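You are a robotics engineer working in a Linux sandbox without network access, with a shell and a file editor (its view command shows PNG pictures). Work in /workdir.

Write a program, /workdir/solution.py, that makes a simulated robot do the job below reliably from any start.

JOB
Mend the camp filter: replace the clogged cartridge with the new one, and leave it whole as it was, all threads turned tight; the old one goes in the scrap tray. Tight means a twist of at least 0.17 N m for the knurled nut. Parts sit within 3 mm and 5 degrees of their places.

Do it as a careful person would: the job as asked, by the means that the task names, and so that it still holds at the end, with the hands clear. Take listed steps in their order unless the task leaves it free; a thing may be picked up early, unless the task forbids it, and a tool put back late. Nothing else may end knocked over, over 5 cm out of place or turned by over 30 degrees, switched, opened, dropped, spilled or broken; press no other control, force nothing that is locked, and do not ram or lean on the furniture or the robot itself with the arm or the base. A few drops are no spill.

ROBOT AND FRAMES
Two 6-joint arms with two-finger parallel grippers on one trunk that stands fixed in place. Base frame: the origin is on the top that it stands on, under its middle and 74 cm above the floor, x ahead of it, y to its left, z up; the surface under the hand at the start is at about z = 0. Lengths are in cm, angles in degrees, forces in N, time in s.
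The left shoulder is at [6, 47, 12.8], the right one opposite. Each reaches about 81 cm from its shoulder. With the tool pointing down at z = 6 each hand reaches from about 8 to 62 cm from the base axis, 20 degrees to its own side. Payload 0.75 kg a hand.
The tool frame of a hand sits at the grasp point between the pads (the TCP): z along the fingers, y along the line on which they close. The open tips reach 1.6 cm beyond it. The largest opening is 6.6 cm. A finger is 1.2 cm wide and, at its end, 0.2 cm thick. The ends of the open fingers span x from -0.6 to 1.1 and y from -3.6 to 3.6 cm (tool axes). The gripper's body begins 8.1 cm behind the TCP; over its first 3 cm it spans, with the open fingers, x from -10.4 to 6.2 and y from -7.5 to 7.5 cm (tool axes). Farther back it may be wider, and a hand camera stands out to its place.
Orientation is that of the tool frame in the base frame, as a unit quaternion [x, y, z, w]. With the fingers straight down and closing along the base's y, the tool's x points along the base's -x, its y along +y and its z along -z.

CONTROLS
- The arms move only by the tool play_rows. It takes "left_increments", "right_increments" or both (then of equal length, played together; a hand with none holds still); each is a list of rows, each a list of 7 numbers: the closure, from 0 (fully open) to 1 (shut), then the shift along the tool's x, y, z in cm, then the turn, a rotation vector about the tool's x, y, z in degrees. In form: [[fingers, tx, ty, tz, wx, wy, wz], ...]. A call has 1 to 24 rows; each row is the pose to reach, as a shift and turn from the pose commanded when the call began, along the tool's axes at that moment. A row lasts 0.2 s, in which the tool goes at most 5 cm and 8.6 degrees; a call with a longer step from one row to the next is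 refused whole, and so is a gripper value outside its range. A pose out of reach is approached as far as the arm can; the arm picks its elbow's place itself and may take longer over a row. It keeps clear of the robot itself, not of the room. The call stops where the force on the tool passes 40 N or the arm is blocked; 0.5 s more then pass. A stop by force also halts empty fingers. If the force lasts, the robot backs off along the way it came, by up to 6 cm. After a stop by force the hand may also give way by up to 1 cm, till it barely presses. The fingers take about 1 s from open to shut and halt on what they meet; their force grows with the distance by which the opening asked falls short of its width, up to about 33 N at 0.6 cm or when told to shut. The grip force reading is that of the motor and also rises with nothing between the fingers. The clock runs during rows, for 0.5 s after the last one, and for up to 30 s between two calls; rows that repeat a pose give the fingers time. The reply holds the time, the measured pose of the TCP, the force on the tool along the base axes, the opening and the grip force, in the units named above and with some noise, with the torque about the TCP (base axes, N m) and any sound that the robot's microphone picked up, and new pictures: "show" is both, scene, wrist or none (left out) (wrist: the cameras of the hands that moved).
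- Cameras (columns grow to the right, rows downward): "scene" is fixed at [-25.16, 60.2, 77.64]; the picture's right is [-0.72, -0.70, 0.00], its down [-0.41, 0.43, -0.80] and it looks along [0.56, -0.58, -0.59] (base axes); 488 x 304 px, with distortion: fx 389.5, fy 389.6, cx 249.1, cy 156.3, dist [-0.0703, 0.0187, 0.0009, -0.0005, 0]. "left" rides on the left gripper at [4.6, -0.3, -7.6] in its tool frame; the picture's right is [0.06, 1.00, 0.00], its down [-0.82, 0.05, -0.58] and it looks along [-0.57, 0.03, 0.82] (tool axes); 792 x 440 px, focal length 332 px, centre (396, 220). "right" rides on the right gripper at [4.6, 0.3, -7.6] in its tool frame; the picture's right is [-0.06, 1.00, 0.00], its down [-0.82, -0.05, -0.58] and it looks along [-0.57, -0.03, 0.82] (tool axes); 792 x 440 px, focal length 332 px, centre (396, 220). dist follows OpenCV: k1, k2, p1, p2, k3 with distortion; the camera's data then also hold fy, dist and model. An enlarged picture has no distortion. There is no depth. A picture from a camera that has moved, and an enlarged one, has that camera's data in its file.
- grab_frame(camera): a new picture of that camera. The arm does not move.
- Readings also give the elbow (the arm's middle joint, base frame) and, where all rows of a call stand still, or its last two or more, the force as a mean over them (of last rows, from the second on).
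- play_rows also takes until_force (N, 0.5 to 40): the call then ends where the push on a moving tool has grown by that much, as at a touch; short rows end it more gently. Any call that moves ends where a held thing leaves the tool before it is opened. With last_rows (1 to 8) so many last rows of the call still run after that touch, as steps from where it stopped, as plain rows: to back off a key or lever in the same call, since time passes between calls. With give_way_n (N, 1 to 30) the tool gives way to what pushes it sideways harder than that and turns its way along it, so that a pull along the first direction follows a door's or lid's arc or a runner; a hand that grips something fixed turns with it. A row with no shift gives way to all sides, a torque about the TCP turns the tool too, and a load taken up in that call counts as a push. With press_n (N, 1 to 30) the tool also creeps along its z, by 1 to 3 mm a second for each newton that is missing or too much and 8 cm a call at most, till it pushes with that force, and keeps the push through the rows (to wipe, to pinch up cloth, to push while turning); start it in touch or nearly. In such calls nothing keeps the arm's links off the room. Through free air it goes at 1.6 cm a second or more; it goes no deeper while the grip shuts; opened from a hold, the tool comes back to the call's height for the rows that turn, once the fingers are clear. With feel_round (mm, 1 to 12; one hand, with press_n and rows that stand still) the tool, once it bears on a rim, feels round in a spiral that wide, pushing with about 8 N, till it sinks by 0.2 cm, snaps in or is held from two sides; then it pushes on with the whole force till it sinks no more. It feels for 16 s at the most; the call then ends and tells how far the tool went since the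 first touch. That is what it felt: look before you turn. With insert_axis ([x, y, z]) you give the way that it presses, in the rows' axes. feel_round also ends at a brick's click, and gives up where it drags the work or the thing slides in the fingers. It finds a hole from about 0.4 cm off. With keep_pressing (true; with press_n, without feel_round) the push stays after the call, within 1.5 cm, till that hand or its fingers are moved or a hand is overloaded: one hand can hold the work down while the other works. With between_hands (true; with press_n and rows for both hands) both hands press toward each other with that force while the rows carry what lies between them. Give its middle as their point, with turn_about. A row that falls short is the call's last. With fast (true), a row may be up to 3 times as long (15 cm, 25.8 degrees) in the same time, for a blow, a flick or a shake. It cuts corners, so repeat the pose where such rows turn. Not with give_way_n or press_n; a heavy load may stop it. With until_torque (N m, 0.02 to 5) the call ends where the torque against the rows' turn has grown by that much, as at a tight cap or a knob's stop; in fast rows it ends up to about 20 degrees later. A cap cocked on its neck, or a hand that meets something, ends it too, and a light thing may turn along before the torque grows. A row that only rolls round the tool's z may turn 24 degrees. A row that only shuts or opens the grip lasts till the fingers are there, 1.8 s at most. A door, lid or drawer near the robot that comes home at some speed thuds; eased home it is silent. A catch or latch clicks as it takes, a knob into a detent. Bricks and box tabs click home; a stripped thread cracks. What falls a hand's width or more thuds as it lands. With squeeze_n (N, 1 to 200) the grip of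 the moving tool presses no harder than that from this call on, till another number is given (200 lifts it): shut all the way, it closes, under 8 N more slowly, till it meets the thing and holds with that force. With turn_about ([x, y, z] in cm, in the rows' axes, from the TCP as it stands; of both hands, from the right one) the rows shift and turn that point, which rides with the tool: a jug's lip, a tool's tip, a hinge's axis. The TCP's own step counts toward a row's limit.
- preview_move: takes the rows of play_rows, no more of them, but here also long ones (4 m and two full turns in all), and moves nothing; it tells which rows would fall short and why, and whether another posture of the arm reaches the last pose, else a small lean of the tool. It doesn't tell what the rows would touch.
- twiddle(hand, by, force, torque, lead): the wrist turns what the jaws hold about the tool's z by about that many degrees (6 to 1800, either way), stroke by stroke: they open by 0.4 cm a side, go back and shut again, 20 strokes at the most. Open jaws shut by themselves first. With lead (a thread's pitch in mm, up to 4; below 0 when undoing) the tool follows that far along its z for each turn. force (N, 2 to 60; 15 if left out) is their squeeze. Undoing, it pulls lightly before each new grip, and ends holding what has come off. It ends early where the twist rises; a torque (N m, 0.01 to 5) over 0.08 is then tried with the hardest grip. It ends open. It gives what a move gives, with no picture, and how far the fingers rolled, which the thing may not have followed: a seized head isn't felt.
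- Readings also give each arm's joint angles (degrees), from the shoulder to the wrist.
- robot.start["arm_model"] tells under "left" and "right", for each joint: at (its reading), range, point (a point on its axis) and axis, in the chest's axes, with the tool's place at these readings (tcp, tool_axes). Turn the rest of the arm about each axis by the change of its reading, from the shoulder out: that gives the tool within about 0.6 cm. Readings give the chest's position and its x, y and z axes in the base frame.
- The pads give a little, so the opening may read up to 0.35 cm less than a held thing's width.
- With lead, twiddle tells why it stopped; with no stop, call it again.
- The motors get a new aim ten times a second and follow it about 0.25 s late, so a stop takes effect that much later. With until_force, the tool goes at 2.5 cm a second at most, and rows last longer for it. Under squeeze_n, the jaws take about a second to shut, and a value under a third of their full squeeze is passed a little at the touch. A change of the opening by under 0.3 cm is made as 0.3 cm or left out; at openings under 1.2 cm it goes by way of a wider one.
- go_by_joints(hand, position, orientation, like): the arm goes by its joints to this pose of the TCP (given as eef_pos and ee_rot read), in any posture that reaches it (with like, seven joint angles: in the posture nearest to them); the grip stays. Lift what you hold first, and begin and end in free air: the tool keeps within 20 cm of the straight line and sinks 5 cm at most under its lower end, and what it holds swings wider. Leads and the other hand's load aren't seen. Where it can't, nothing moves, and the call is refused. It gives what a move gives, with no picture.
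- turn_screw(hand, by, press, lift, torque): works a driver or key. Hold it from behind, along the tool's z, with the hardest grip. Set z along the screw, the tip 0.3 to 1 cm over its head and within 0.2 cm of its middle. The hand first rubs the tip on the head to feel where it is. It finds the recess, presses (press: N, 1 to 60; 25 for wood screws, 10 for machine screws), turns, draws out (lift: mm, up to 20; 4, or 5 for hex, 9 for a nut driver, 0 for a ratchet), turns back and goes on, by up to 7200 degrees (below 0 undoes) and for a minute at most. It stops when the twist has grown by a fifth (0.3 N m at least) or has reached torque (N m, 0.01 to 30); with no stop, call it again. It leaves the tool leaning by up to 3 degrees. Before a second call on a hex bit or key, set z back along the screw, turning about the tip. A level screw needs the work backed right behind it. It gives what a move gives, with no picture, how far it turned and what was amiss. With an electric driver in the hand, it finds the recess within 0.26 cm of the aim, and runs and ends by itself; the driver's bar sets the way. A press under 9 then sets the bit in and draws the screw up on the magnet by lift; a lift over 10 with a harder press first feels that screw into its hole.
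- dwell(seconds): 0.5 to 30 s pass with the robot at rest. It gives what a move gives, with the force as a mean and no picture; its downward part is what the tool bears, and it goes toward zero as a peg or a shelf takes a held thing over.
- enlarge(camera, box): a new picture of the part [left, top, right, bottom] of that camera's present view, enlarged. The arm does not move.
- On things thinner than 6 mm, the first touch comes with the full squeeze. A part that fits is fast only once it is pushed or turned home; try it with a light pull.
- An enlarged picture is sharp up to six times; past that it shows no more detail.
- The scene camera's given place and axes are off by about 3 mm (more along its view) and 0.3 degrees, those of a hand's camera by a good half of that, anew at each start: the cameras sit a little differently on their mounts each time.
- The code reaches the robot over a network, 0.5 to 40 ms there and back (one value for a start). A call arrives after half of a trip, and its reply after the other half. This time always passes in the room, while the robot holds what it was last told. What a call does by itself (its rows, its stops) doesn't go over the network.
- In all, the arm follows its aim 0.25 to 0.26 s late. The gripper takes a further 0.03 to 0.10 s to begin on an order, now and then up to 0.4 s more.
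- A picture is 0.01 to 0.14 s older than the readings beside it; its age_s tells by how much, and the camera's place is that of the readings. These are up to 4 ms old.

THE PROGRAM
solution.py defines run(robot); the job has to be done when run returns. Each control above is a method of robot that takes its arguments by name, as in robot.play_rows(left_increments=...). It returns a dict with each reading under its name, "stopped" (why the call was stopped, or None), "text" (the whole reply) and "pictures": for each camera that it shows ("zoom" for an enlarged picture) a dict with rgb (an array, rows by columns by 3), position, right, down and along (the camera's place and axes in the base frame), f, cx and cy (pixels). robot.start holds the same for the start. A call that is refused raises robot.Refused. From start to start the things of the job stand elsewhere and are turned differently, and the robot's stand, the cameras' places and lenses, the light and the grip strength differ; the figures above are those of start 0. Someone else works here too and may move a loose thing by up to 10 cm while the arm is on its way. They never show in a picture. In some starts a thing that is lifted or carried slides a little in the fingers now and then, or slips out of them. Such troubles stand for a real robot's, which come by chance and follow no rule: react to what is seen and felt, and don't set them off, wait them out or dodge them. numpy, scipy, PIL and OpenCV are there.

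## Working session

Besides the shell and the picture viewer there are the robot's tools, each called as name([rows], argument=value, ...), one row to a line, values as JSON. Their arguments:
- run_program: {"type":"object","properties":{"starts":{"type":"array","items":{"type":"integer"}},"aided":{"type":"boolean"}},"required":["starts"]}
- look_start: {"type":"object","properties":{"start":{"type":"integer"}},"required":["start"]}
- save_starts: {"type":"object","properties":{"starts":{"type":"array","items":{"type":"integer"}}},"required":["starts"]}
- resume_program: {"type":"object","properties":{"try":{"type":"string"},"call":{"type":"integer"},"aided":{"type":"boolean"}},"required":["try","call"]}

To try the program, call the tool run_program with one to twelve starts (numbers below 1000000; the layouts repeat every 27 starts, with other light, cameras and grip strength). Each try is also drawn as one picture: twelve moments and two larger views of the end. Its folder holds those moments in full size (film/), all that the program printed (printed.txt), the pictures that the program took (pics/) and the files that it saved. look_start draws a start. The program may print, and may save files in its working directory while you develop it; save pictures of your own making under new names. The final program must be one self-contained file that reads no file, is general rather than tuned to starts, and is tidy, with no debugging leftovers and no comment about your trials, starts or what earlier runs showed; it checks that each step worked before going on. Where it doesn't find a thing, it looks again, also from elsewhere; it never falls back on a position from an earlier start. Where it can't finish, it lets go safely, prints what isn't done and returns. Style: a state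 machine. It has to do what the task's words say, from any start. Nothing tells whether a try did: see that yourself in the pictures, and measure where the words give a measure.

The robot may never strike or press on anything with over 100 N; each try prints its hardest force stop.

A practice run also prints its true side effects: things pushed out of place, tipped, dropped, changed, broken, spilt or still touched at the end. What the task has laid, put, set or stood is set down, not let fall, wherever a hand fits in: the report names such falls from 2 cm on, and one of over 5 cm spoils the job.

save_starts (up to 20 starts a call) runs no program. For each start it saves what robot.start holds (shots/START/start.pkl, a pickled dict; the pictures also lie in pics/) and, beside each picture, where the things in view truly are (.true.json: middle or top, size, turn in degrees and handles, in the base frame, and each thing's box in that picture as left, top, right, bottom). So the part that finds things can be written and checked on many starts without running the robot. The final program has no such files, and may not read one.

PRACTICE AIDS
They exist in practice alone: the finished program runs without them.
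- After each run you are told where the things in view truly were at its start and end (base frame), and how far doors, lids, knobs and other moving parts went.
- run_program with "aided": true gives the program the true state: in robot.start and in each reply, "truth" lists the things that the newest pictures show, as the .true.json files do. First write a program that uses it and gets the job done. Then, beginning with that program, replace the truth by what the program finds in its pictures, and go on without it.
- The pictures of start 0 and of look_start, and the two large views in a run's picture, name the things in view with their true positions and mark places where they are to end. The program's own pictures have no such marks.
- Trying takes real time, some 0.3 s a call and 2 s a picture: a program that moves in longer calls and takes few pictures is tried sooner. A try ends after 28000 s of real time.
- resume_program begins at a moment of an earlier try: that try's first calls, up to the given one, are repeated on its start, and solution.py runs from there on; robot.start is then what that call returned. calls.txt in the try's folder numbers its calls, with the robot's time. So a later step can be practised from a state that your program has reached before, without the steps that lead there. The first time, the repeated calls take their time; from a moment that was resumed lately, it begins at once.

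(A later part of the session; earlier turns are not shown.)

```bash
cd /workdir && cat src/b2_models.py src/c_arm.py
```

```text
# ---------------------------------------------------------------- the things: origin under the middle, x along the length

class Kind:
    """The shape and looks of a thing, and how it is gripped.

    patch: the colour, height and area of what shows of it from above.
    tips: how high above its underside the fingertips hold it; lean: the hand's lean then.
    clear: how far the hand has to go up from there for the fingers to be over it.
    blur: by how many degrees its tilt in the fingers may be misjudged.
    """
    tilt, bite, mark, stays_down = 0, 0.0, np.zeros(3), False

    def __init__(self, body, edges, patch, width=0.0, tips=0.0, squeeze=0, lean=0.0, pad=0.25, blur=4.0, is_round=True):
        self.body, self.edges, self.patch, self.blur, self.is_round = body, edges, patch, blur, is_round
        self.width, self.tips, self.squeeze, self.lean, self.pad = width, tips, squeeze, lean, pad
        self.height, self.radius = body[:, 2].max(), np.hypot(body[:, 0], body[:, 1]).max()
        self.opening = min(width + 1.5, FULL_OPENING)
        self.clear = patch[1] - tips + 0.9
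        self.standing = self

    def grasp(self, lean=None):
        """The hand's pose, seen from the thing."""
        R = pointing_down(0, self.lean if lean is None else lean)
        height = max(self.tips + self.bite, 0.15 - self.bite * R[2, 2] + 0.45 * abs(R[0, 2]))
        return Pose(UP * height - R @ [self.pad, 0, FINGERTIP - self.bite], R)

    def attitudes(self):
        """All the ways in which the thing may lie after a fall."""
        kind = self.standing
        if kind is TOPPED_BLOCK:
            return [kind] + BLOCK.attitudes()
        return [kind] + [Fallen(kind, tilt) for tilt in (TUMBLES[kind].tilts if kind in TUMBLES else ())]


class Fallen(Kind):
    """A round thing that has tipped towards x. The origin is under the point of its axis at which it is gripped."""

    def __init__(self, standing, tilt):
        tumble = TUMBLES[standing]
        pivot = Pose(R=about_y(tilt)) @ Pose(-tumble.grip * UP)
        level = -pivot(standing.body)[:, 2].min()
        self.tilt, self.bite, self.rest = tilt, tumble.bite, pivot.raised(level)
        self.mark, self.stays_down = self.rest(tumble.mark * UP), abs(tilt) > tumble.rights_at
        colour, _, area = standing.patch
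        super().__init__(self.rest(standing.body), [Tipped(edge, self.rest) for edge in tumble.edges],
                         (is_bluish if colour is is_blue else colour, self.mark[2], 0.65 * area),
                         standing.width, level - tumble.bite, standing.squeeze, is_round=abs(tilt) == 180)
        self.standing, self.clear = standing, self.height - self.tips + 0.9

    def righted(self):
        """The next attitude on the way to standing."""
        return Fallen(self.standing, np.sign(self.tilt) * (90 if abs(self.tilt) > 100 else TUMBLES[self.standing].rights_at))


def disc(radius, low, high, bevel=0.1):
    return lathe((radius - bevel, low), (radius, low + bevel), (radius, high - bevel), (radius - bevel, high))


def facing(points, eye):
    """Which points of a round part lie on the side that is turned to the eye."""
    return points[:, :2] @ eye[:2] > (points[:, :2] ** 2).sum(1)


def averted(points, eye):
    return ~facing(points, eye)


def from_above(points, eye):
    return points[:, 2] < eye[2]


def from_below(points, eye):
    return points[:, 2] > eye[2]


def between(low, high):
    return lambda points, eye: (points[:, 2] > low) & (points[:, 2] < high)


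FULL_OPENING, FINGERTIP = 6.6, 1.58
ROD_OFFSET, ROD_TOP, TRAY_FLOOR = 5.2, 18.7, 0.4

NUT_HOLE = Outline(circle(0.34, 1.64), darker, from_above, step=1.5, detail=20, on_top=True)
NUT = Kind(np.vstack([disc(1.2, 0.5, 1.7), circle(0.68, 0)]),
           [Outline(disc(1.2, 0.55, 1.7, 0.06), bluer, step=2, on_top=True), NUT_HOLE],
           (is_blue, 1.5, 4.5), width=2.3, tips=0.6, squeeze=20, pad=0.0, blur=6)
YOKE = Kind(box(6.6, 1.3, 0, 1),
            [Outline(box(6.6, 1.29, 1, 1), plainer)]
            + [Outline(circle(0.4, 1, centre=(x, 0)), shadier, step=1.5, detail=15) for x in (-ROD_OFFSET, ROD_OFFSET)],
            (is_grey, 1.0, 34), width=2.6, tips=0.2, squeeze=28, blur=0.8, is_round=False)
DOME = Kind(np.vstack([disc(2.95, 0, 12.6), circle(1.4, 14)]),
            [Outline(disc(1.4, 12.6, 14), deeper, step=2),
             Outline(disc(2.95, 0, 12.6, 0.05), dimmer, between(-1, 12.5), step=4)],
            (is_blue, 13.6, 7), width=5.9, tips=10.0, squeeze=20, lean=6, blur=1.5)
STRAINER = Kind(disc(2.2, 0, 1),
                [Outline(disc(2.2, 0, 1), greener), Outline(circle(1.93, 1), reverse(greener), detail=24)],
                (is_green, 0.9, 15), width=4.4, tips=0.2, squeeze=20)
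BLOCK = Kind(np.vstack([disc(2.2, 0, 2.4), circle(0.5, 3.2)]), [Outline(disc(2.2, 0, 2.4), blacker)],
             (is_dark, 2.0, 16), width=4.4, tips=0.5, squeeze=24)
TOPPED_BLOCK = Kind(disc(2.2, 0, 3.4),
                    [edge.shifted(2.4 * UP) for edge in STRAINER.edges] + [Outline(circle(2.17, 0.05), blacker, facing)],
                    (is_green, 3.3, 15), width=4.4, tips=0.9, squeeze=24)
RING = Kind(disc(1.9, 0, 0.8), [Outline(disc(1.9, 0, 0.8), redder)],
            (is_red, 0.7, 11), width=3.8, tips=0.15, squeeze=5, blur=12)
CARTRIDGE = Kind(np.vstack([disc(2.1, 0, 7.0), circle(0.6, 8.6)]),
                 [Outline(disc(2.1, 6.4, 7.0), bluer, averted), Outline(circle(2.1, 6.4), reverse(warmer), facing),
                  Outline(circle(2.02, 1.25), warmer, facing),
                  Outline(lathe((2.02, 1.25), (2.02, 6.4)), differs, between(1.8, 5.5))],
                 (is_blue, 7.0, 14), width=4.2, tips=4.7, squeeze=24, blur=2.3)

# How a round thing looks from any side; the tilts at which it rests; where on its axis it is gripped, and how far the
# fingers reach past that; where on its axis its colour is; the tilt from which it drops upright by itself.
Tumble = namedtuple("Tumble", "edges tilts grip bite mark rights_at")
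TUMBLES = {
    NUT: Tumble([Outline(disc(1.2, 0.5, 1.7, 0.06), bluer, step=2), Outline(circle(0.68, 0.04), brassier, from_below, step=1.5),
                 Outline(disc(0.69, 0, 0.5, 0.03), differs, between(0.1, 0.45), step=2), NUT_HOLE,
                 Outline(circle(0.32, 0.03), darker, from_below, step=1.5, detail=20)],
                (42, 90, 180), 1.05, 0.45, 1.0, 0),
    DOME: Tumble(DOME.edges, (90,), 9.0, 1.4, 13.3, 0),
    STRAINER: Tumble(STRAINER.edges[:1], (90,), 0.5, 0.5, 0.5, 35),
    BLOCK: Tumble(BLOCK.edges + [Outline(disc(0.5, 2.4, 3.2), as_black, step=1.5)], (90, 155), 1.3, 0.8, 1.3, 15),
    RING: Tumble(RING.edges, (90,), 0.4, 0.5, 0.4, 35),
    CARTRIDGE: Tumble([Outline(disc(2.1, 0, 1.25), bluer, between(-1, 1.1), step=2),
                       Outline(disc(2.1, 6.4, 7.0), bluer, between(6.55, 8), step=2),
                       Outline(disc(0.58, 7.0, 8.6, 0.2), bluer, between(7.3, 9), step=2),
                       Outline(circle(2.05, 1.25), differs, facing), Outline(circle(2.05, 6.4), differs, facing),
                       CARTRIDGE.edges[-1]], (90,), 4.5, 1.2, 0.6, 0)}

TRAY = Kind(box(6.5, 5.5, 0, 2.5), [Outline(rounded_box(6.5, 5.5, 0, 2.5, 0.8), redder)],
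            (is_red, 2.0, 143), is_round=False)
BASE = Kind(box(11.6, 6, 0, 3), [Outline(rounded_box(9.52, 6, 0, 2.85, 0.56), bluer, between(1.4, 3), step=2)],
            (is_blue, 2.4, 230), is_round=False)
BASE_RIMS = ([box(9.9, 0.4, 2, 3) + [0, y, 0] for y in (-6, 6)] + [box(0.4, 6.4, 2, 3) + [x, 0, 0] for x in (-9.5, 9.5)])
ROD = lathe((0.3, 3.5), (0.3, ROD_TOP - 0.15), (0.19, ROD_TOP))
ROD_EDGES = [edge.shifted([x, 0, 0]) for x in (-ROD_OFFSET, ROD_OFFSET) for edge in (
    Outline(ROD, differs, between(5, 18.2), step=4), Outline(ROD, differs, between(18.5, 19), step=1.5, detail=15))]
FRAME = box(6.6, 3, 0, 19.7)
BARB = Kind(disc(0.45, 1, 2), [], (None, 2, 2), width=0.9, tips=0.85, squeeze=200, lean=42)
PULLING, PUSHING = Pose([-10.5, -2, 0]) @ BARB.grasp(), Pose([-9.9, -0.3, 0.5]) @ BARB.grasp()

FINGER = np.array([[-1.36, 0.313, -1.5], [-0.2, -0.02, FINGERTIP], [0.678, -0.018, FINGERTIP],
                   [0.725, 0.393, FINGERTIP], [1.324, 1.813, -1.5]])


def finger_corners(opening, side):
    return (FINGER + [0, opening / 2, 0]) * [1, side, 1]


def finger_edges(opening):
    edges = []
    for side in (-1, 1):
        corners = finger_corners(opening, side)
        for a, b in ((0, 1), (1, 2), (3, 4)):
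            a, b = (corners[a], corners[b])[::side]
            edges.append(Line(a + 0.15 * (b - a), b + 0.15 * (a - b), darker))
    return edges


def finger_clouds(opening):
    """Convex pieces that hide what the fingers hide from the hand's camera."""
    clouds = []
    for side in (-1, 1):
        c = finger_corners(opening, side)
        root, knuckle = c[1] + 2.6 * (c[0] - c[1]), c[3] + 1.5 * (c[4] - c[3])
        wide = np.array([0, 14.0 * side, 0])
        clouds += [np.vstack([c, root, knuckle]), np.vstack([root, knuckle, root + wide, knuckle + wide])]
    return clouds


def hand_cloud(opening):
    """Points on the outside of the hand: fingers, rail, camera, motor housing and wrist."""
    half = opening / 2
    fingers = [[x, side * (half + y), z] for back, front, thick, z in ((-0.2, 0.8, 0.4, FINGERTIP), (-1.3, 1.4, 1.8, -1.5))
               for x in (back, front) for y in (0, thick) for side in (-1, 1)]
    slabs = ((-2.6, 2.9, half + 2.7, -4.5), (-2, 2, 7.5, -7.4), (2, 6.2, 1, -7.4),
             (-12, -4, 2.4, -10), (-12, 6.2, 3, -14), (-4, 4, 4, -20))
    return np.array(fingers + [[x, y, z] for back, front, side, z in slabs
                               for x in np.linspace(back, front, 4) for y in np.linspace(-side, side, 5)])


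# ---------------------------------------------------------------- what the readings are off by, and where the filter is

class Belief:
    """A Kalman filter that every picture of the fingers or of the filter refines.

    For each arm it holds six joint offsets, the camera's shift and turn on its mount, and the play of the last joint;
    last come the filter's x, y and yaw.
    """

    def __init__(self):
        arm = [1.5, 1, 1.5, 3, 3, 3, 0.25, 0.25, 0.25, 0.2, 0.2, 0.2, 1]
        self.state = np.zeros(29)
        self.doubt = np.diag(np.square(arm + arm + [0, 0, 0]))

    def filter(self, state=None):
        x, y, yaw = (self.state if state is None else state)[26:]
        return upright([x, y, 0], yaw)

    def loosen(self, first, spread):
        k = first + np.arange(len(spread))
        self.doubt[k, k] += np.square(spread)

    def forget(self, k, spread):
        self.state[k] = self.doubt[k] = self.doubt[:, k] = 0
        self.loosen(k, [spread])

    def filter_moved(self, shift, spin, to=None):
        self.loosen(26, [shift, shift, spin])
        if to is not None:
            self.state[26:] = *to.p[:2], to.yaw

    def learn(self, view, edges, seems, blockers=(), search=0, upper=()):
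        """Fit the edges of a known thing, with those high up on it; seems(state) is where it would seem to be.

        Tells whether that worked; None if too little of the thing is in sight to say.
        """
        expected = seems(self.state)
        H = np.array([expected.to(seems(self.state + 0.01 * e)) / 0.01 for e in np.eye(29)]).T
        spread = H @ self.doubt @ H.T + np.diag([0.01] * 3 + [0.03] * 3) ** 2
        sight = locate(view, edges, expected, spread, blockers, search, reaches=(10, 6, 4, 2.5, 2))
        if upper:
            starts = best_lean(view, upper, sight.pose, blockers, 6 if search > 30 else 2), expected
            sight = max((locate(view, edges + upper, expected, spread, blockers, start=start) for start in starts),
                        key=lambda each: each.matched)
        change = expected.to(sight.pose)
        if not sight.sure or sight.share < 0.55 or change @ np.linalg.solve(spread, change) > 40:
            return False if sight.expected > 70 else None
        gain = self.doubt @ H.T @ np.linalg.inv(spread)
        remaining = np.linalg.inv(np.linalg.inv(spread) + sight.information)
        self.state = self.state + gain @ change
        self.doubt = self.doubt - gain @ (spread - remaining) @ gain.T
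        return True


# ---------------------------------------------------------------- one arm

SAFE_LEVEL = 21.0
SHAKE = (0.9, -0.7, 0.55, -0.4, 0.25, -0.12, 0)


class Arm:
    """An arm with its hand and camera. q holds the joint readings; poses are true ones."""

    def __init__(self, robot, name, belief):
        self.robot, self.name, self.belief = robot, name, belief
        start = robot.start
        self.first = 0 if name == "right" else 13
        self.signs = np.array([1, 1, 1, 1, 1, 1] if name == "right" else [-1, 1, 1, -1, 1, -1])
        self.shoulder = np.add(start["chest position"], start["arm_model"][name]["point"][1])
        self.read(start)
        reading = forward(self.q)[0].shifted(self.shoulder)
        self.mount = reading.inverse() @ View(start["pictures"][name]).camera
        self.command = self.q - self.lag(self.q, 0)
        self.closure, self.gain, self.last_fix, self.relative_calls = 0.0, 1.0, self.q, 0

    # readings and poses

    def read(self, reply):
        q = np.delete(reply[self.name + "_joint angles"], 2) * self.signs
        rotation = Rotation.from_quat(reply[self.name + "_ee_rot"]).as_matrix()
        self.q = self.refined(q, Pose(reply[self.name + "_eef_pos"], rotation))
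        self.width = reply[self.name + "_width"]
        self.twist = float(np.dot(reply[self.name + "_wrist_torque"], -rotation[:, 2]))
        return reply

    def refined(self, q, reading):
        """Joint angles near q that agree with a read tool pose, which has finer steps than they."""
        pose, J = forward(q)
        weights = np.array([1 / 0.015] * 3 + [1 / 0.07] * 3)
        J, miss = J.T * weights, pose.shifted(self.shoulder).to(reading) * weights
        return q + np.linalg.solve(J @ J.T + np.eye(6) / 0.05 ** 2, J @ miss)

    def errors(self, state=None):
        return (self.belief.state if state is None else state)[self.first:self.first + 13]

    def offsets(self, state=None):
        errors = self.errors(state)
        return errors[:6] + np.eye(6)[5] * errors[12]

    def lens(self, state=None):
        return self.mount.nudged(self.errors(state)[6:12])

    def pose(self, q=None, state=None):
        return forward((self.q if q is None else q) + self.offsets(state))[0].shifted(self.shoulder)

    def camera(self, q=None, state=None):
        return self.pose(q, state) @ self.lens(state)

    def joints(self, pose):
        """The readings at which the tool truly has this pose; None if it is out of reach."""
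        q = inverse(pose.shifted(-self.shoulder))
        if q is None:
            return None
        q = q - self.offsets()
        return q if np.all((q > JOINT_LOW) & (q < JOINT_HIGH)) else None

    def reach(self, pose):
        """The readings for this pose, with the hand leaning outwards as far as it must to get there."""
        sideways = towards(self.bearing(pose.p) + 90)
        for lean in np.arange(0, 50, 0.5):
            q = self.joints(Pose(pose.p, turn(-lean * sideways) @ pose.R))
            if q is not None:
                return q
        raise Trouble(f"the {self.name} arm cannot reach {np.round(pose.p)}")

    def bearing(self, point):
        return heading(point - self.shoulder)

    def distance(self, point):
        return span(point - self.shoulder)

    def out(self, bearing, distance, z, lean=0.0):
        return Pose(flat(self.shoulder) + distance * towards(bearing) + z * UP, pointing_down(bearing, lean))

    # pictures

    def look(self):
        view = View(self.robot.grab_frame(camera=self.name)["pictures"][self.name], self.gain)
        self.q = self.refined(self.q, view.camera @ self.mount.inverse())
        self.belief.forget(self.first + 12, 1)
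        return self.placed(view)

    def zoom(self, view, point, reach):
        """An enlarged part of the present view that shows so many cm round a point."""
        size = np.array(view.image.shape[1::-1])
        half = np.minimum(reach * view.scale(point), size / 2 - 1)
        middle = np.clip(view.project(point), half, size - half)
        box = [int(v) for v in np.r_[middle - half, middle + half]]
        return self.placed(View(self.robot.enlarge(camera=self.name, box=box)["pictures"]["zoom"], self.gain))

    def placed(self, view):
        view.q, view.camera = self.q, self.camera()
        view.hidden = view.cover([self.pose()(cloud) for cloud in finger_clouds(self.width)])
        return view

    def learn_from_fingers(self, view):
        camera, hidden, view.hidden = self.camera(), view.hidden, 0 * view.hidden
        self.belief.learn(view, finger_edges(self.width), lambda state: camera @ self.lens(state).inverse(), search=24)
        view.camera, view.hidden = self.camera(), hidden

    def learn_from_filter(self, view, upper, blockers, search):
        moved = min(np.abs(self.q - self.last_fix)[:5].max() / 30, 1) + 0.05
        self.belief.loosen(self.first, [0.08 * np.sqrt(moved)] * 6)
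        self.last_fix = self.q
        worked = self.belief.learn(
            view, BASE.edges, lambda state: view.camera @ self.camera(state=state).inverse() @ self.belief.filter(state),
            blockers, search, upper)
        view.camera = self.camera()
        return worked

    # motion

    @staticmethod
    def lag(q, way):
        """How far the joints rest off their command, by gravity and by friction against the way they went."""
        pose = forward(q)[0]
        out = span(pose.p - HAND * pose.axis)
        sag = np.array([0, 0.028 * out + 0.1, 0.33, 0, 0.05, 0])
        return sag - way * np.array([0.15, 0.3 + 0.019 * out, 0.42, 0.22, 0.25, 0.2])

    def send(self, steps, command, **options):
        """One call of rows. Tells why it was stopped, if it was."""
        rows = [[float(v) for v in (self.closure, *step)] for step in steps]
        stopped = self.read(self.robot.play_rows(**{self.name + "_increments": rows}, **options))["stopped"]
        self.command = self.q.copy() if stopped else command
        self.relative_calls += 1
        return stopped

    def play(self, commands, **options):
        """Send joint commands as rows, in as many calls as they need."""
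        path = [self.command]
        for command in commands:
            step = (command - path[-1]) @ np.stack([forward(path[-1])[1].T, forward(command)[1].T])
            parts = int(max(np.linalg.norm(step[:, :3], axis=1).max() / 4.5, np.linalg.norm(step[:, 3:], axis=1).max() / 8))
            path += list(np.linspace(path[-1], command, parts + 2)[1:])
        for first in range(1, len(path), 24):
            origin, batch = forward(self.command)[0].inverse(), path[first:first + 24]
            steps = [Pose().to(origin @ forward(command)[0]) for command in batch]
            stopped = self.send(steps, batch[-1], **options)
            if stopped:
                raise Trouble(f"the {self.name} arm was stopped: {stopped}")

    def follow(self, path):
        """Pass through these joint readings, leading each joint by its friction."""
        path = np.array([self.q] + list(path))
        ways = np.clip(np.diff(path, axis=0) / 0.03, -1, 1)
        self.play([q - self.lag(q, way) for q, way in zip(path[1:], ways)])

    @staticmethod
    def shares(count):
        """Even steps from 0 to 1, the last one short."""
        count = int(count) + 2
        return np.r_[np.arange(1, count) / (count - 0.7), 1]

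    def move(self, goal, speed=2.5):
        """Go straight to a pose, at so many cm a row."""
        start = self.pose()
        step = start.to(goal)
        rows = max(np.linalg.norm(step[:3]) / speed, np.linalg.norm(step[3:]) / 6)
        self.follow([self.reach(start.nudged(step * share)) for share in self.shares(rows)])

    def sweep(self, goal):
        """Swing to a pose joint by joint, never lower than the two ends."""
        start, end = self.pose(), self.reach(goal)
        path = []
        for share in self.shares(max(np.linalg.norm(goal.p - start.p) / 3.2, np.abs(end - self.q).max() / 7)):
            pose = self.pose(self.q + share * (end - self.q))
            path.append(self.reach(pose.raised(start.p[2] + share * (goal.p[2] - start.p[2]) - pose.p[2])))
        self.follow(path)
        if np.linalg.norm(self.pose().p - goal.p) > 3:
            raise Trouble(f"the {self.name} arm did not get to {np.round(goal.p)}")

    def rise(self, hang=FINGERTIP):
        """Go straight up till what hangs so far under the TCP is above the filter."""
        pose = self.pose()
        if pose.p[2] < SAFE_LEVEL + hang - 0.4:
            self.move(pose.raised(SAFE_LEVEL + hang - pose.p[2]))

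    def travel(self, goal, hang=FINGERTIP):
        """Go up, across and down to a pose."""
        over = goal.raised(max(SAFE_LEVEL + hang - goal.p[2], 0))
        self.rise(hang)
        if self.relative_calls > 20:
            self.take_command()
        self.sweep(over)
        if over.p[2] > goal.p[2]:
            self.move(goal)

    def rest(self, hang=FINGERTIP):
        home = self.out(0, 24, 32)
        if np.linalg.norm(home.p - self.pose().p) > 2:
            self.travel(home, hang)

    def wrist_turn(self, q, point, by):
        """The turns of the three wrist joints that shift a point of the tool by x and y and turn it by a yaw."""
        pose, J = forward(q + self.offsets())
        shift = J[:3, 3:] + np.radians(np.cross(J[3:, 3:].T, pose.R @ point)).T
        return np.clip(np.linalg.solve(np.vstack([shift[:2], J[5, 3:]]), by), -2.5, 2.5)

    def trim(self, goal, point, within, hovers=False):
        """Bring a point of the tool over its goal with the light wrist joints, shaking off their friction.

        If the tool hovers, it is aimed such that a dip of the arm takes it there.
        """
        at_rest = self.q - self.lag(self.q, 0)
        for _ in range(5):
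            q = self.q + hovers * self.dip(self.pose().p[2] - goal.p[2])
            miss = np.r_[(goal(point) - self.pose(q)(point))[:2], self.pose(q).to(goal)[5]]
            if span(miss) < within and abs(miss[2]) < 8 * within:
                break
            wrist = self.q[3:] + self.wrist_turn(q, point, miss)
            self.play([np.r_[at_rest[:3], wrist + shake] for shake in SHAKE])

    def settle(self, goal, point=np.zeros(3), hover=0.0, within=0.1):
        """Bring a point of the tool to its place in a pose close by, or to so many cm over that."""
        def miss():
            return self.pose(self.q + self.dip(hover)).to(goal)

        for _ in range(2):
            if span(miss()) > 0.3 or np.linalg.norm(miss()[3:]) > 1:
                self.follow([self.reach(goal) - self.dip(hover)])
        if abs(miss()[2]) > 1.3:
            raise Trouble(f"the {self.name} hand is held up on its way to {np.round(goal.p)}")
        lead = 0.0
        for _ in range(4):
            if abs(miss()[2]) < 0.13:
                break
            depth = lead - miss()[2]
            lead = np.clip(depth - self.nod(depth), -0.3, 0.3)
        self.trim(goal, point, within, hover > 0)

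    def dip(self, depth):
        """The turn of the shoulder joint that lowers the tool so far."""
        return np.array([0, np.degrees(depth / self.distance(self.pose().p)), 0, 0, 0, 0])

    def nod(self, depth):
        """Lower or raise the tool by the shoulder joint alone; tells how far it really went."""
        height, dip = self.pose().p[2], self.dip(depth)
        self.follow([self.q + dip * share for share in self.shares(abs(depth) / 0.25)])
        return height - self.pose().p[2]

    def sinks(self, depth):
        """Lower the tool so far in light steps; tells whether nothing stopped it on the way."""
        level = self.pose().p[2] - depth
        while self.pose().p[2] > level:
            if self.nod(0.45) < 0.13:
                self.relax()
                return False
        return True

    def worm(self, depth, sway, point):
        """Lower the tool slowly while the wrist sways a point of it to and fro, in one direction after the other."""
        start, steps = self.q, np.linspace(0, 1, 48)[1:]
        strokes = sway * (0.4 + 0.6 * steps) * np.sin(14 * np.pi * steps)
        shifts = [stroke * towards(450 * step) for step, stroke in zip(steps, strokes)]
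        self.follow([start + self.dip(depth * step) + np.r_[0, 0, 0, self.wrist_turn(start, point, shift)]
                     for step, shift in zip(steps, shifts)])

    def relax(self):
        self.follow([self.q])

    def roll(self, by, speed=22, **options):
        """Turn the hand about its own axis. Tells why it was stopped, if it was."""
        count = int(abs(by) / speed) + 1
        steps = [[0, 0, 0, 0, 0, by * (k + 1) / count] for k in range(count)]
        return self.send(steps, self.command + [0, 0, 0, 0, 0, by], **options)

    def open(self, opening=FULL_OPENING):
        self.closure = float(np.clip(1 - opening / FULL_OPENING, 0, 1))
        self.play([self.command])

    def shut(self, squeeze):
        self.closure = 1.0
        self.play([self.command], squeeze_n=squeeze)

    def take_command(self):
        """Make the command a known one, in free air: over many relative rows it creeps."""
        command = self.q - self.lag(self.q, 0)
        pose = forward(command)[0].shifted(self.shoulder)
        self.read(self.robot.go_by_joints(hand=self.name, position=pose.p.tolist(),
                                          orientation=Rotation.from_matrix(pose.R).as_quat().tolist(),
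                                          like=np.insert(command * self.signs, 2, 0).tolist()))
        self.command, self.relative_calls = command, 0
```

```bash
cd /workdir && cat src/d_room.py && sed -n 1,300p src/e_work.py
```

```text
# ---------------------------------------------------------------- free space over the table

CELLS = np.stack(np.meshgrid(np.arange(-10.0, 75), np.arange(-75.0, 75), [0.0], indexing="ij"), -1)[:, :, 0]
TALL = 26.9
TRUNK = circle(6.5, TALL)


def footprint(cloud, margin=0):
    mask = np.zeros(CELLS.shape[:2], np.uint8)
    hull = cv2.convexHull(np.round((cloud - CELLS[0, 0])[:, 1::-1]).astype(np.int32))
    cv2.fillConvexPoly(mask, hull, 1)
    return cv2.dilate(mask, np.ones((2 * margin + 1,) * 2, np.uint8)) > 0


def height_at(heights, point):
    x, y = np.clip(np.round(point - CELLS[0, 0])[:2].astype(int), 0, np.subtract(heights.shape, 1))
    return heights[x, y]


def chart(views, known):
    """Heights over the table, apart from the known things: 0 where it was seen bare, tall where something hid it."""
    bare = hidden = np.zeros(CELLS.shape[:2], bool)
    for view in views:
        pixels = view.project(CELLS)
        shown = view.shows(pixels, view.cover(known, 6)) & (view.depth(CELLS) > 5)
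        shown &= np.linalg.norm(CELLS - view.camera.p, axis=-1) < 2 * view.camera.p[2]
        table = is_table(np.mean([view.colours(pixels + shift) for shift in 1.5 * circle(1, 0, 6)[:, :2]], 0))
        bare, hidden = bare | (shown & table), hidden | (shown & ~table)
    near_known = np.any([footprint(cloud, 3) for cloud in known], 0)
    block = np.ones((3, 3), np.uint8)
    bare = cv2.morphologyEx((bare | near_known).astype(np.uint8), cv2.MORPH_OPEN, block)
    bare = cv2.morphologyEx(bare, cv2.MORPH_CLOSE, block) > 0
    return np.where(bare, 0, np.where(hidden, TALL, 0.5))


def clears_table(kind, lean):
    """Whether the body of the hand stays off the table when it holds a thing with this lean."""
    cloud = hand_cloud(kind.opening)
    return kind.grasp(lean)(cloud[cloud[:, 2] < -4])[:, 2].min() > 0.9


class Room:
    """Tells how far points are, sideways, from anything that stands as high as they."""

    def __init__(self, heights, things):
        for cloud in things + [TRUNK]:
            heights = np.maximum(heights, footprint(cloud) * min(cloud[:, 2].max(), TALL))
        self.gaps = np.array([cv2.distanceTransform((heights <= z).astype(np.uint8), cv2.DIST_L2, 5) for z in range(28)])

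    def gap(self, points):
        index = np.round(np.atleast_2d(points) - CELLS[0, 0] - 1.5 * UP).astype(int)
        x, y, z = np.clip(index, 0, [CELLS.shape[0] - 1, CELLS.shape[1] - 1, 27]).T
        return min(float(self.gaps[z, x, y].min()), 50) - 0.5

    def clearance(self, arm, kind, point, yaw, lean):
        """The free space round the hand that holds a thing at a point; -inf if the arm cannot hold it so."""
        hand = upright(point, yaw) @ kind.grasp(lean)
        postures = arm.joints(hand), arm.joints(hand.raised(3))
        if any(q is None or q[4] < 12 for q in postures) or not clears_table(kind, lean):
            return -np.inf
        return min(self.gap(hand(hand_cloud(kind.opening))), 3.5)

    def approach(self, arm, kind, point, yaws=None, leans=None):
        """The best way to hold a thing that stands at a point: (free space round the hand, yaw, lean)."""
        bearing = arm.bearing(point)
        best, best_score = (-np.inf, bearing, kind.lean), -np.inf
        for lean in leans or [kind.lean]:
            for yaw in yaws or bearing + np.array([0, 20, -20, 40, -40, 65, -65, 90, -90, 120, -120]):
                gap = self.clearance(arm, kind, point, yaw, lean)
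                score = gap - 0.01 * abs(wrap(yaw - bearing)) - 0.02 * abs(lean)
                if score > best_score:
                    best, best_score = (gap, yaw, lean), score
                if gap == 3.5:
                    break
        return best

    def righting(self, arm, kind, pose):
        """The best way to hold a fallen thing so that the hand can lean over with it towards standing.

        Gives (free space round the hand, yaw, lean, the attitude as seen along that yaw).
        """
        options = []
        for spin, seen in ((0, kind), (180, Fallen(kind.standing, -kind.tilt))):
            end = seen.righted()
            leans = [lean for lean in range(-60, 71, 5) if clears_table(end, lean + seen.tilt - end.tilt)]
            leans = sorted(leans, key=lambda lean: abs(lean + (seen.tilt - end.tilt) / 2))[:5]
            options.append((*self.approach(arm, seen, pose.p, None if kind.is_round else [pose.yaw + spin], leans), seen))
        return max(options, key=lambda option: option[0])


# ---------------------------------------------------------------- seeing and handling the things

FILTER, TABLE = "filter", "table"
STANDING, SEATED = [0.8, 0.8, 0.15, 0.05, 0.05, 6], [0.5, 0.5, 0.04, 0.05, 0.05, 6]
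NUDGES = np.vstack([np.zeros(3), circle(0.19, 0, 4)[[3, 1, 0, 2]], circle(0.32, 0, 8)[1::2]])
STROKE, PITCH, THREAD = 300, 0.1, 0.6
SNUG, TIGHT = 0.13, 0.33


class Part:
    """A thing of the job. It is on the filter, on the table or in an arm's hand, and has its local pose there.

    seat: its place on the filter; gates: how high over that it meets what it has to go over;
    hover: how far over a gate it is still free; lost_by: the arm that has to look for it, while its place is not known.
    """

    def __init__(self, name, kind, seat=(0, 0, 0), gates=(), hover=0.35, on=FILTER):
        self.name, self.kind, self.seat, self.gates, self.hover = name, kind, np.array(seat, float), gates, hover
        self.on, self.local, self.lost_by = on, Pose(seat) if on == FILTER else None, None


class Bench:
    """The two arms, the things, and what can be done with them."""

    def __init__(self, robot):
        self.belief = Belief()
        self.arm, self.helper = Arm(robot, "right", self.belief), Arm(robot, "left", self.belief)
        self.old = Part("clogged cartridge", CARTRIDGE, (0, 0, 3.8), [1.4])
        self.new = Part("new cartridge", CARTRIDGE, (0, 0, 3.8), [1.4], on=TABLE)
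        self.tray = Part("scrap tray", TRAY, on=TABLE)
        self.yoke = Part("yoke", YOKE, (0, 0, 17), [1.3], hover=0.8)
        self.stack = [Part("seal ring", RING, (0, 0, 10.8), [1.6]), Part("carbon block", TOPPED_BLOCK, (0, 0, 11.6), [0.8]),
                      Part("dome", DOME, (0, 0, 3), [12, 0.8]), self.yoke]
        self.nuts = [Part("near nut", NUT, (-ROD_OFFSET, 0, 18), [0.75]), Part("far nut", NUT, (ROD_OFFSET, 0, 18), [0.75])]
        self.strainer = Part("strainer disc", STRAINER, (0, 0, 14), [0.8], on=TABLE)
        self.parts = [self.tray, self.old, self.new] + self.stack + self.nuts
        self.heights = np.zeros(CELLS.shape[:2])

    # where things are

    def frame(self, on):
        return self.belief.filter() if on == FILTER else Pose() if on == TABLE else on.pose()

    def pose(self, part):
        return self.frame(part.on) @ part.local

    def note(self, part, on, pose):
        part.on, part.local = on, self.frame(on).inverse() @ pose

    def lose(self, arm, part):
        pose = self.pose(part)
        part.on, part.local, part.lost_by = TABLE, upright(flat(pose.p), pose.yaw), arm

    def cloud(self, part):
        return self.pose(part)(part.kind.body)

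    def others(self, *but):
        return [part for part in self.parts if part not in but and part.local is not None and not part.lost_by]

    def held(self, arm):
        return next((part for part in self.parts if part.on is arm), None)

    def hang(self, arm):
        """How far the hand and its load reach under the TCP."""
        part = self.held(arm)
        return max(arm.pose().p[2] - self.cloud(part)[:, 2].min(), FINGERTIP) if part else FINGERTIP

    def clouds(self, *but):
        """All that stands on the table."""
        loose = [self.cloud(part) for part in self.others(*but) if part.on == TABLE]
        return loose + [self.belief.filter()(cloud) for cloud in (BASE.body, FRAME)]

    def room(self, *but, extra=()):
        return Room(self.heights, self.clouds(*but) + list(extra))

    # looking

    def in_front(self, view, part):
        def depth(thing):
            return view.depth(self.pose(thing)(thing.kind.patch[1] * UP))
        return [self.cloud(other) for other in self.others(part) if depth(other) < depth(part) - 0.5]

    def sees_filter(self, arm, view, search=14):
        nuts = [nut for nut in self.nuts if nut.on == FILTER]
        upper = ROD_EDGES + [edge.shifted(nut.local.p) for nut in nuts for edge in NUT.edges]
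        blockers = [self.cloud(part) for part in self.others(self.tray)]
        return arm.learn_from_filter(view, upper, blockers, search)

    def look_at_filter(self, arm):
        view = arm.look()
        if self.sees_filter(arm, view) is False:
            self.belief.filter_moved(1.5, 6)
            if not self.sees_filter(arm, view, search=60):
                raise Trouble("the filter is not where it was")
        return view

    def sight(self, view, part, spread, search=1.0, shift=0):
        """Fit a part's pose. spread is along its own axes; search tells by how many cm it may be off."""
        pose = self.pose(part).shifted(shift)
        spread = np.multiply(spread, [1, 1, 1, 1, 1, 0.01] if part.kind.is_round else [1, 1, 1, 0.1, 1, 1])
        rims = [self.belief.filter()(rim) for rim in BASE_RIMS if part.kind.standing.patch[0] is is_blue]
        pixels = int(np.clip(search * view.scale(pose(part.kind.patch[1] * UP)), 14, 45))
        return locate(view, part.kind.edges, pose, covariance(spread, pose.R), self.in_front(view, part) + rims, pixels)

    def sees(self, view, part, spread=None, share=0.0, search=1.0):
        """Refine a thing's pose from a picture, if it is there."""
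        sight = self.sight(view, part, spread or (SEATED if part.on == FILTER else STANDING), search)
        seen = sight.sure and sight.share > share
        if seen:
            self.note(part, part.on, sight.pose)
        return seen

    def guesses(self, view, part, kind):
        """Poses on the table that would explain a patch of the thing's colour."""
        colour, z, area = kind.patch
        blockers = self.clouds(part) if colour is is_red else self.clouds(part, self.tray)
        spins = range(0, 360, 20) if kind.tilt and not kind.is_round else [0]
        guesses = [patch @ upright(0 * UP, spin) @ Pose(-flat(kind.mark))
                   for patch, size in view.patches(colour, z, blockers) if 0.35 * area < size < 2.2 * area for spin in spins]
        return [guess for guess in guesses if height_at(self.heights, guess.p) < TALL]

    def spot(self, views, part, kinds):
        """Search these pictures for a thing that lies somewhere on the table, in one of these attitudes."""
        best, best_score = None, 0
        for view in views:
            for kind in kinds:
                spread = [1, 1, 0.15, 0.05, 0.05, 0.05 if kind.is_round else 10]
                for guess in self.guesses(view, part, kind):
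                    search = int(np.clip(1.3 * view.scale(guess.p), 14, 45))
                    sight = locate(view, kind.edges, guess, spread, search=search, reaches=(10, 6, 4, 2.5, 2))
                    score = sight.share * sight.matched ** 0.25
                    if sight.sure and sight.share > 0.6 and score > best_score:
                        best, best_score = (kind, sight.pose), score
        if best:
            part.kind, part.on, part.local = best[0], TABLE, best[1]
        return bool(best)

    @staticmethod
    def lookouts(arm, aside=0.0):
        """Poses from which the arm sees its side of the table."""
        inward = -np.sign(arm.shoulder[1])
        return [arm.out(inward * (bearing - aside), 23 + 0.2 * lean + 0.3 * aside, 30, lean)
                for bearing, lean in ((0, -8), (0, 20), (35, 20), (35, -8), (68, -8), (68, 24))]

    @staticmethod
    def close_lookouts(arm, point):
        for aside, back in ((0, 5), (0, 15), (15, 10), (-15, 10)):
            near = np.clip(arm.distance(point) - back, 22, 46)
            bearing = np.clip(arm.bearing(point) + aside, -100, 100)
            pose = arm.out(bearing, near, 24, np.clip(2 * (arm.distance(point) - back - near), -20, 30))
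            if span(pose.p) > 13:
                yield pose

    def search(self, arm, point):
        """Poses from which to look for a thing that was last at a point: close by, then all round."""
        wide = [arm.out(bearing, distance, 30, lean) for bearing in (-70, -25, 25, 70)
                for distance, lean in ((20, -16), (30, 8), (41, 22))]
        return list(self.close_lookouts(arm, point)) + sorted(wide, key=lambda pose: span(pose([-4, 0, 15]) - point))

    def examine(self, arm, part, kinds):
        """Make sure of a thing that was spotted, and of how it lies, in an enlarged picture from close by."""
        point = self.pose(part)(part.kind.patch[1] * UP)
        for lookout in list(self.close_lookouts(arm, point))[1:]:
            arm.travel(lookout, self.hang(arm))
            if self.spot([arm.zoom(arm.look(), point, max(10, 2 * part.kind.radius))], part, kinds):
                return True
        return False

    def find(self, arm, part):
        """Look for a thing on the table: where it should be, then from one place after the other."""
        before, kinds = (part.kind, part.local), part.kind.attitudes()
        for lookout in self.search(arm, self.pose(part).p):
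            arm.travel(lookout, self.hang(arm))
            view = arm.look()
            if not part.lost_by and self.sees(view, part, share=0.65):
                return
            if self.spot([view], part, kinds) and self.examine(arm, part, kinds):
                return self.note_found(part)
            part.kind, part.local = before
        raise Trouble(f"the {part.name} is nowhere to be seen")

    def note_found(self, part):
        """The strainer rides on the carbon block; once it has come off, it is a part of its own."""
        part.lost_by = None
        if part.kind.standing is BLOCK and self.strainer not in self.parts:
            self.strainer.local, self.strainer.lost_by = upright(flat(self.pose(part).p)), self.arm
            self.stack.insert(2, self.strainer)
            self.parts.append(self.strainer)

    def measure(self, arm, part, view):
        """Measure how a part lies in the fingers, where it may have slid. Tells whether it was seen."""
        before = part.local
        sight = self.sight(view, part, [0.4, 0.4, 0.4, 3, 3, 3], 0.5)
        if sight.share < 0.8:
            slides = circle(1, 0, 8)[:, [0, 2, 1]] @ arm.pose().R.T
            other = max((self.sight(view, part, [0.6, 0.6, 0.6, 6, 6, 4], 0.7, slide) for slide in slides),
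                        key=lambda each: each.matched * each.share)
            if other.matched * other.share > 1.3 * sight.matched * sight.share:
                sight = other
        if sight.sure:
            self.note(part, arm, sight.pose)
            if angle_between(before.axis, part.local.axis) < part.kind.blur:
                part.local.R = swing(part.local.axis, before.axis) @ part.local.R
                self.sees(view, part, [0.4, 0.4, 0.4, 0.03, 0.03, 3], search=0)
        return sight.sure

    def inspect(self, arm, part, view):
        if not self.measure(arm, part, view):
            raise Trouble(f"the {part.name} is not seen in the hand")

    def shows_strainer(self, view):
        """Whether the green of the strainer shows through the dome."""
        pixels = view.project(self.belief.filter()(circle(2.1, self.strainer.seat[2] + STRAINER.height)))
        return np.mean(greenness(view.colours(pixels[None])) > 0.03) > 0.12

    # taking and putting

    def work_yaw(self, part):
        """The hand's yaw on the filter: along the yoke for that, else such that it stays clear of the rods."""
        pose = self.belief.filter()
        aside = 35 * np.sign(wrap(self.arm.bearing(pose.p) - pose.yaw))
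        return pose.yaw + aside * part.kind.is_round

    def close_on(self, arm, part, yaw, lean=None):
        """Come down on a part, looking on the way, and shut the fingers on it."""
        kind = part.kind

        def grasp():
            pose = self.pose(part)
            return upright(pose.p, yaw if kind.is_round else yaw + wrap(pose.yaw - yaw, 180)) @ kind.grasp(lean)

        arm.open(kind.opening)
        arm.travel(grasp().raised(kind.clear + 0.5))
        for first in (True, False):
            view = self.look_at_filter(arm) if part.on == FILTER else arm.look()
            if not self.sees(view, part) and (first or not kind.tilt):
                raise Trouble(f"the {part.name} is not under the hand")
            if first and kind.opening < kind.width + 1:
                arm.settle(grasp().raised(kind.clear), FINGERTIP * UP)
            arm.move(grasp(), speed=0.6)
        arm.settle(grasp(), within=0.06 if kind is NUT else 0.15)
        arm.shut(kind.squeeze)
        if not -0.5 < arm.width - kind.width < 0.25:
            raise Trouble(f"the fingers did not close well on the {part.name}")
        return grasp() @ kind.grasp(lean).inverse()

    def pick(self, arm, part, yaw, lean=None):
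        """Grip a part and lift it clear of everything."""
        was_on_filter = part.on == FILTER
        guided = part.gates[0] + part.hover + 0.2 if was_on_filter else 1.0
        self.note(part, arm, self.close_on(arm, part, yaw, lean))
        arm.move(arm.pose().raised(guided), speed=0.3 + 0.05 * guided)
        if was_on_filter:
            self.belief.filter_moved(0.05, 0.2)
        self.measure(arm, part, arm.look())
        arm.rise(self.hang(arm))

    def take(self, arm, part, leans=None):
        """Pick a part up from the filter or the table. If it has fallen over or is hemmed in, that is put right first."""
        if part.on == FILTER:
            return self.pick(arm, part, self.work_yaw(part))
        for _ in range(7):
            self.find(arm, part)
            pose = self.pose(part)
            yaws = None if part.kind.is_round else [pose.yaw, pose.yaw + 180]
            gap, yaw, lean = self.room(part).approach(arm, part.kind, pose.p, yaws, leans)
            if gap > 0 and part.kind is part.kind.standing:
                return self.pick(arm, part, yaw, lean)
            self.put_right(arm, part)
        raise Trouble(f"the {part.name} cannot be stood up")

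    def put_right(self, arm, part):
        """Move a part to a roomy place. One that has fallen over is turned towards standing, if there is room for that."""
        room, kind, pose = self.room(part), part.kind, self.pose(part)
        gap, yaw, lean, seen = room.righting(arm, kind, pose) if kind.tilt else (0, 0, 0, kind)
        turns = gap > 0.5
        if not turns:
            yaws = None if kind.is_round else [pose.yaw, pose.yaw + 180]
            gap, yaw, lean = room.approach(arm, kind, pose.p, yaws, [0, 15, -15, 30, -30, 42])
            seen = Fallen(kind.standing, -kind.tilt) if kind.tilt and abs(wrap(yaw - pose.yaw)) > 90 else kind
        if gap <= 0:
            raise Trouble(f"there is no room for the hand at the {part.name}")
        part.kind, part.local = seen, upright(pose.p, yaw)
        self.pick(arm, part, yaw, lean)
        if turns:
            part.kind = seen.righted()
            part.local = part.local @ seen.rest @ part.kind.rest.inverse()
        self.park(arm, part)

    @staticmethod
    def touch_down(arm):
        """Lower the hand till its load bears on something."""
        if arm.sinks(2.5):
            raise Trouble("nothing was felt under the load")

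    def let_go(self, arm, part, on):
        pose = self.pose(part)
        arm.open(part.kind.opening)
```

```bash
cd /workdir && sed -n 301,560p src/e_work.py
```

```text
        self.note(part, on, upright(pose.p, pose.yaw))
        arm.move(arm.pose().raised(part.kind.clear + 0.3), speed=0.6)

    def set_down(self, arm, part, point, yaw):
        """Put a held part on the table or in the tray, and see that it stays there."""
        def goal():
            return upright(point, yaw) @ part.local.inverse()

        fallen = part.kind is not part.kind.standing
        arm.travel(goal().raised(3.5), max(self.hang(arm), goal().p[2] + 3 * fallen))
        self.measure(arm, part, arm.look())
        arm.move(goal().raised(0.3), speed=0.8)
        self.touch_down(arm)
        self.let_go(arm, part, TABLE)
        part.local.p[2] = point[2]
        if fallen:
            self.lose(arm, part)
        elif not self.sees(arm.look(), part):
            self.lose(arm, part)
            raise Trouble(f"the {part.name} did not stay where it was put")

    def free_spot(self, arm, part, extra=()):
        """A place to put a held part down, roomy and not far from the filter: (point, yaw)."""
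        room, kind, middle = self.room(part, extra=extra), part.kind, self.belief.filter().p
        spots = [flat(arm.out(bearing, distance, 0).p) for bearing in range(-80, 81, 4) for distance in range(26, 45, 2)]
        hand = part.local.inverse()
        lean = np.degrees(np.arctan2(span(hand.axis) * np.sign(hand.axis[0]), -hand.axis[2]))
        fallen = kind is not kind.standing

        def merit(point):
            outline = upright(point, arm.bearing(point))(kind.body) * [1, 1, 0]
            return min(room.gap(outline), 7 + 0.4 * kind.height + 6 * fallen) - 0.06 * span(point - middle)

        for point in sorted(spots, key=merit, reverse=True):
            if room.gap(np.linspace(point, middle, 12) + 23 * UP) <= 5 or room.gap(point) <= kind.radius + 1:
                continue
            yaws = [arm.bearing(point) + aside for aside in (range(-150, 151, 30) if fallen else [0])]
            if kind.stays_down:
                yaws = [yaw for yaw in yaws if room.righting(arm, kind, upright(point, yaw))[0] > 2]
            if yaws:
                gap, yaw, _ = room.approach(arm, kind, point, yaws if fallen or not kind.is_round else None, [lean])
                if gap > 2.5:
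                    return point, yaw
        raise Trouble(f"there is no room to put the {part.name} down")

    def park(self, arm, part, extra=()):
        self.set_down(arm, part, *self.free_spot(arm, part, extra))

    def seat(self, part, yaw):
        """Where a part is to sit; the small ones go on the spigot of the one below, wherever that has settled."""
        point = part.seat.copy()
        if part in self.stack[:-2]:
            below = self.stack[1] if part.kind is STRAINER else self.new
            point[:2] = np.clip(below.local.p[:2], -0.15, 0.15)
        return upright(self.belief.filter()(point), yaw if part.kind.is_round else self.belief.filter().yaw)

    def line_up(self, part, yaw, gate, nudge):
        """Hold a part just over what it has to go on to, so that a dip of the arm takes it there."""
        arm = self.arm

        def goal():
            return self.seat(part, yaw).shifted(gate * UP + nudge) @ part.local.inverse()

        arm.move(goal().raised(part.hover + 0.3), speed=1)
        self.inspect(arm, part, self.look_at_filter(arm))
        arm.follow([arm.reach(goal()) - arm.dip(part.hover)])
        arm.settle(goal(), part.local.p, part.hover, within=0.07)
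        if part.kind in (NUT, YOKE):
            self.inspect(arm, part, self.look_at_filter(arm))
            arm.trim(goal(), part.local.p, within=0.05, hovers=True)

    def hold_over(self, part, yaw):
        """Bring a held part over its place. The yoke would hide the rods, so they are seen past its sides first."""
        arm = self.arm
        arm.rise(self.hang(arm))
        self.inspect(arm, part, arm.look())
        over = self.seat(part, yaw).raised(part.gates[0] + part.hover + 1.6) @ part.local.inverse()
        for aside in (-3.5, 3.5) if part.kind is YOKE else ():
            arm.travel(over.shifted(aside * over.R[:, 1]), self.hang(arm))
            self.look_at_filter(arm)
        arm.travel(over, self.hang(arm))
        self.inspect(arm, part, self.look_at_filter(arm))

    def passes(self, part, gate):
        """Lower a part that is lined up over a gate, and work it through where it catches."""
        arm, level = self.arm, part.seat[2] + gate - min(0.7, gate / 2)
        for _ in range(2):
            if arm.sinks(self.pose(part).p[2] - level):
                return True
            arm.nod(-0.4)
            arm.worm(0.7, 0.25, part.local.p)
            arm.relax()
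        return arm.sinks(self.pose(part).p[2] - level)

    def fit(self, part):
        """Put a held part in its place on the filter."""
        arm, yaw = self.arm, self.work_yaw(part)
        self.hold_over(part, yaw)
        for gate in part.gates:
            for nudge in 0.7 * NUDGES[[0, 0, 1, 2, 3, 4]]:
                self.line_up(part, yaw, gate, nudge)
                if self.passes(part, gate):
                    break
                arm.nod(self.pose(part).p[2] - part.seat[2] - gate - part.hover - 0.3)
                self.belief.filter_moved(0.1, 0.5)
            else:
                raise Trouble(f"the {part.name} would not go on")
        left = self.pose(part).p[2] - part.seat[2]
        if left > 0.4:
            arm.move(arm.pose().raised(0.2 - left), speed=0.4)
        self.touch_down(arm)
        self.belief.filter_moved(0.05, 0.2)
        self.inspect(arm, part, self.look_at_filter(arm))
        if not self.sits(part):
            raise Trouble(f"the {part.name} did not go all the way down")
        self.let_go(arm, part, FILTER)
        part.local.p[2] = part.seat[2] - 0.1
        view = self.look_at_filter(arm)
        if not self.sees(view, part) or not self.sits(part):
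            raise Trouble(f"the {part.name} does not sit right")
        if part.kind is DOME and not self.shows_strainer(view):
            self.take(arm, part)
            raise Trouble("the strainer disc is not under the dome")

    def sits(self, part):
        pose = self.belief.filter().inverse() @ self.pose(part)
        return span(pose.p - part.seat) < 0.45 and abs(pose.p[2] - part.seat[2]) < 0.5

    # the nuts

    def nut_grasp(self, nut, roll):
        point = self.pose(nut).p
        return upright(point, self.arm.bearing(point) - roll) @ NUT.grasp()

    def come_to_nut(self, nut):
        arm = self.arm
        arm.open(NUT.opening)
        arm.travel(self.nut_grasp(nut, 0).raised(2.2))
        self.look_at_filter(arm)
        arm.move(self.nut_grasp(nut, 0).raised(0.3), speed=0.6)

    def find_roll_axis(self):
        """Pictures at several rolls of the hand show where the camera sits beside the axis."""
        arm = self.arm
        self.belief.loosen(arm.first + 6, [0.06, 0.06])
        for roll in (0, -STROKE / 2, -STROKE / 5, STROKE / 5):
            arm.roll(roll - arm.q[5])
            self.look_at_filter(arm)

    def grip_nut(self, nut, roll, squeeze=NUT.squeeze):
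        """Roll the open hand, centre it on the nut and shut it."""
        arm = self.arm
        arm.roll(roll - arm.q[5])
        self.look_at_filter(arm)
        arm.settle(self.nut_grasp(nut, roll))
        arm.shut(squeeze)
        if not -0.5 < arm.width - NUT.width < 0.25:
            raise Trouble(f"the fingers did not close well on the {nut.name}")

    @staticmethod
    def slack(nut):
        """By how many degrees a nut can be turned on before it is down on a level yoke."""
        return (nut.local.p[2] - nut.seat[2]) / PITCH * 360

    def turn_nut(self, nut, by, **options):
        before = self.arm.q[5]
        stopped = self.arm.roll(by, **options)
        if nut.on == FILTER:
            height = nut.local.p[2] - PITCH * (self.arm.q[5] - before) / 360
            nut.local.p[2] = nut.seat[2] + np.clip(height - nut.seat[2], -PITCH, THREAD)
        if stopped:
            raise Trouble(f"turning the {nut.name} was stopped: {stopped}")

    def release_nut(self):
        self.arm.relax()
        self.arm.open(NUT.opening)
        self.belief.filter_moved(0.08, 0.4)

    def comes_off(self):
        """A light pull on the nut in the fingers."""
        return self.arm.nod(-0.5) < -0.22

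    def unscrew(self, nut):
        """Turn a nut off its rod; the hand is round it."""
        arm = self.arm
        for _ in range(14):
            at_end = nut.local.p[2] > nut.seat[2] + THREAD - PITCH / 3
            self.grip_nut(nut, STROKE / 2)
            self.turn_nut(nut, -STROKE)
            if at_end and self.comes_off():
                nut.on, nut.local = arm, NUT.grasp().inverse()
                arm.move(arm.pose().raised(1), speed=0.4)
                arm.rise(self.hang(arm))
                self.belief.filter_moved(0.08, 0.4)
                return
            self.release_nut()
        raise Trouble(f"the {nut.name} does not come off")

    def start_nut(self, nut):
        """Set a held nut on its rod and turn it till the thread holds."""
        arm, trial = self.arm, 70
        yaw = arm.bearing(self.seat(nut, 0).p) + STROKE / 2
        self.hold_over(nut, yaw)
        for nudge in NUDGES:
            self.line_up(nut, yaw, nut.gates[0], nudge)
            off = NUT.grasp() @ nut.local
            if span(off.p) > 0.35 or abs(off.p[2]) > 0.6 or off.tilt > NUT.blur + 2:
                raise Trouble(f"the {nut.name} sits askew in the fingers")
            depth = self.pose(nut).p[2] - nut.seat[2] - THREAD + 0.3
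            if arm.nod(depth) > depth - 0.12:
                arm.nod(0.3)
            self.turn_nut(nut, trial, speed=8)
            self.belief.filter_moved(0.08, 0.4)
            arm.relax()
            if not self.comes_off():
                nut.on, nut.local = FILTER, Pose(nut.seat + (THREAD - PITCH * trial / 360) * UP)
                arm.relax()
                self.turn_nut(nut, STROKE - trial)
                return self.release_nut()
            arm.nod(-0.6)
            arm.roll(-trial)
        raise Trouble(f"the {nut.name} does not take the thread")

    def free_turn(self, nut):
        """How far a nut can surely be turned on before the yoke, which rocks on the dome, bears on both."""
        return min(self.slack(nut), sum(self.slack(each) for each in self.nuts) - 200)

    def run_down(self, nut):
        while self.free_turn(nut) > STROKE / 3:
            self.grip_nut(nut, -STROKE / 2)
            self.turn_nut(nut, min(self.free_turn(nut), STROKE))
            self.release_nut()

    def tighten(self, nut):
        """Turn a nut on in small steps till the wrist feels that it is tight."""
        arm, strained = self.arm, 0
        for _ in range(6):
            self.grip_nut(nut, -STROKE / 2, squeeze=200)
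            while arm.q[5] < STROKE / 2 - 10 and strained < 120:
                gently = arm.twist >= SNUG or arm.q[5] < 12 - STROKE / 2
                self.turn_nut(nut, 5 if gently else 20)
                strained = strained + 5 if arm.twist >= SNUG else 0
                if arm.twist >= TIGHT:
                    return self.release_nut()
            self.release_nut()
        raise Trouble(f"the {nut.name} does not get tight")
```

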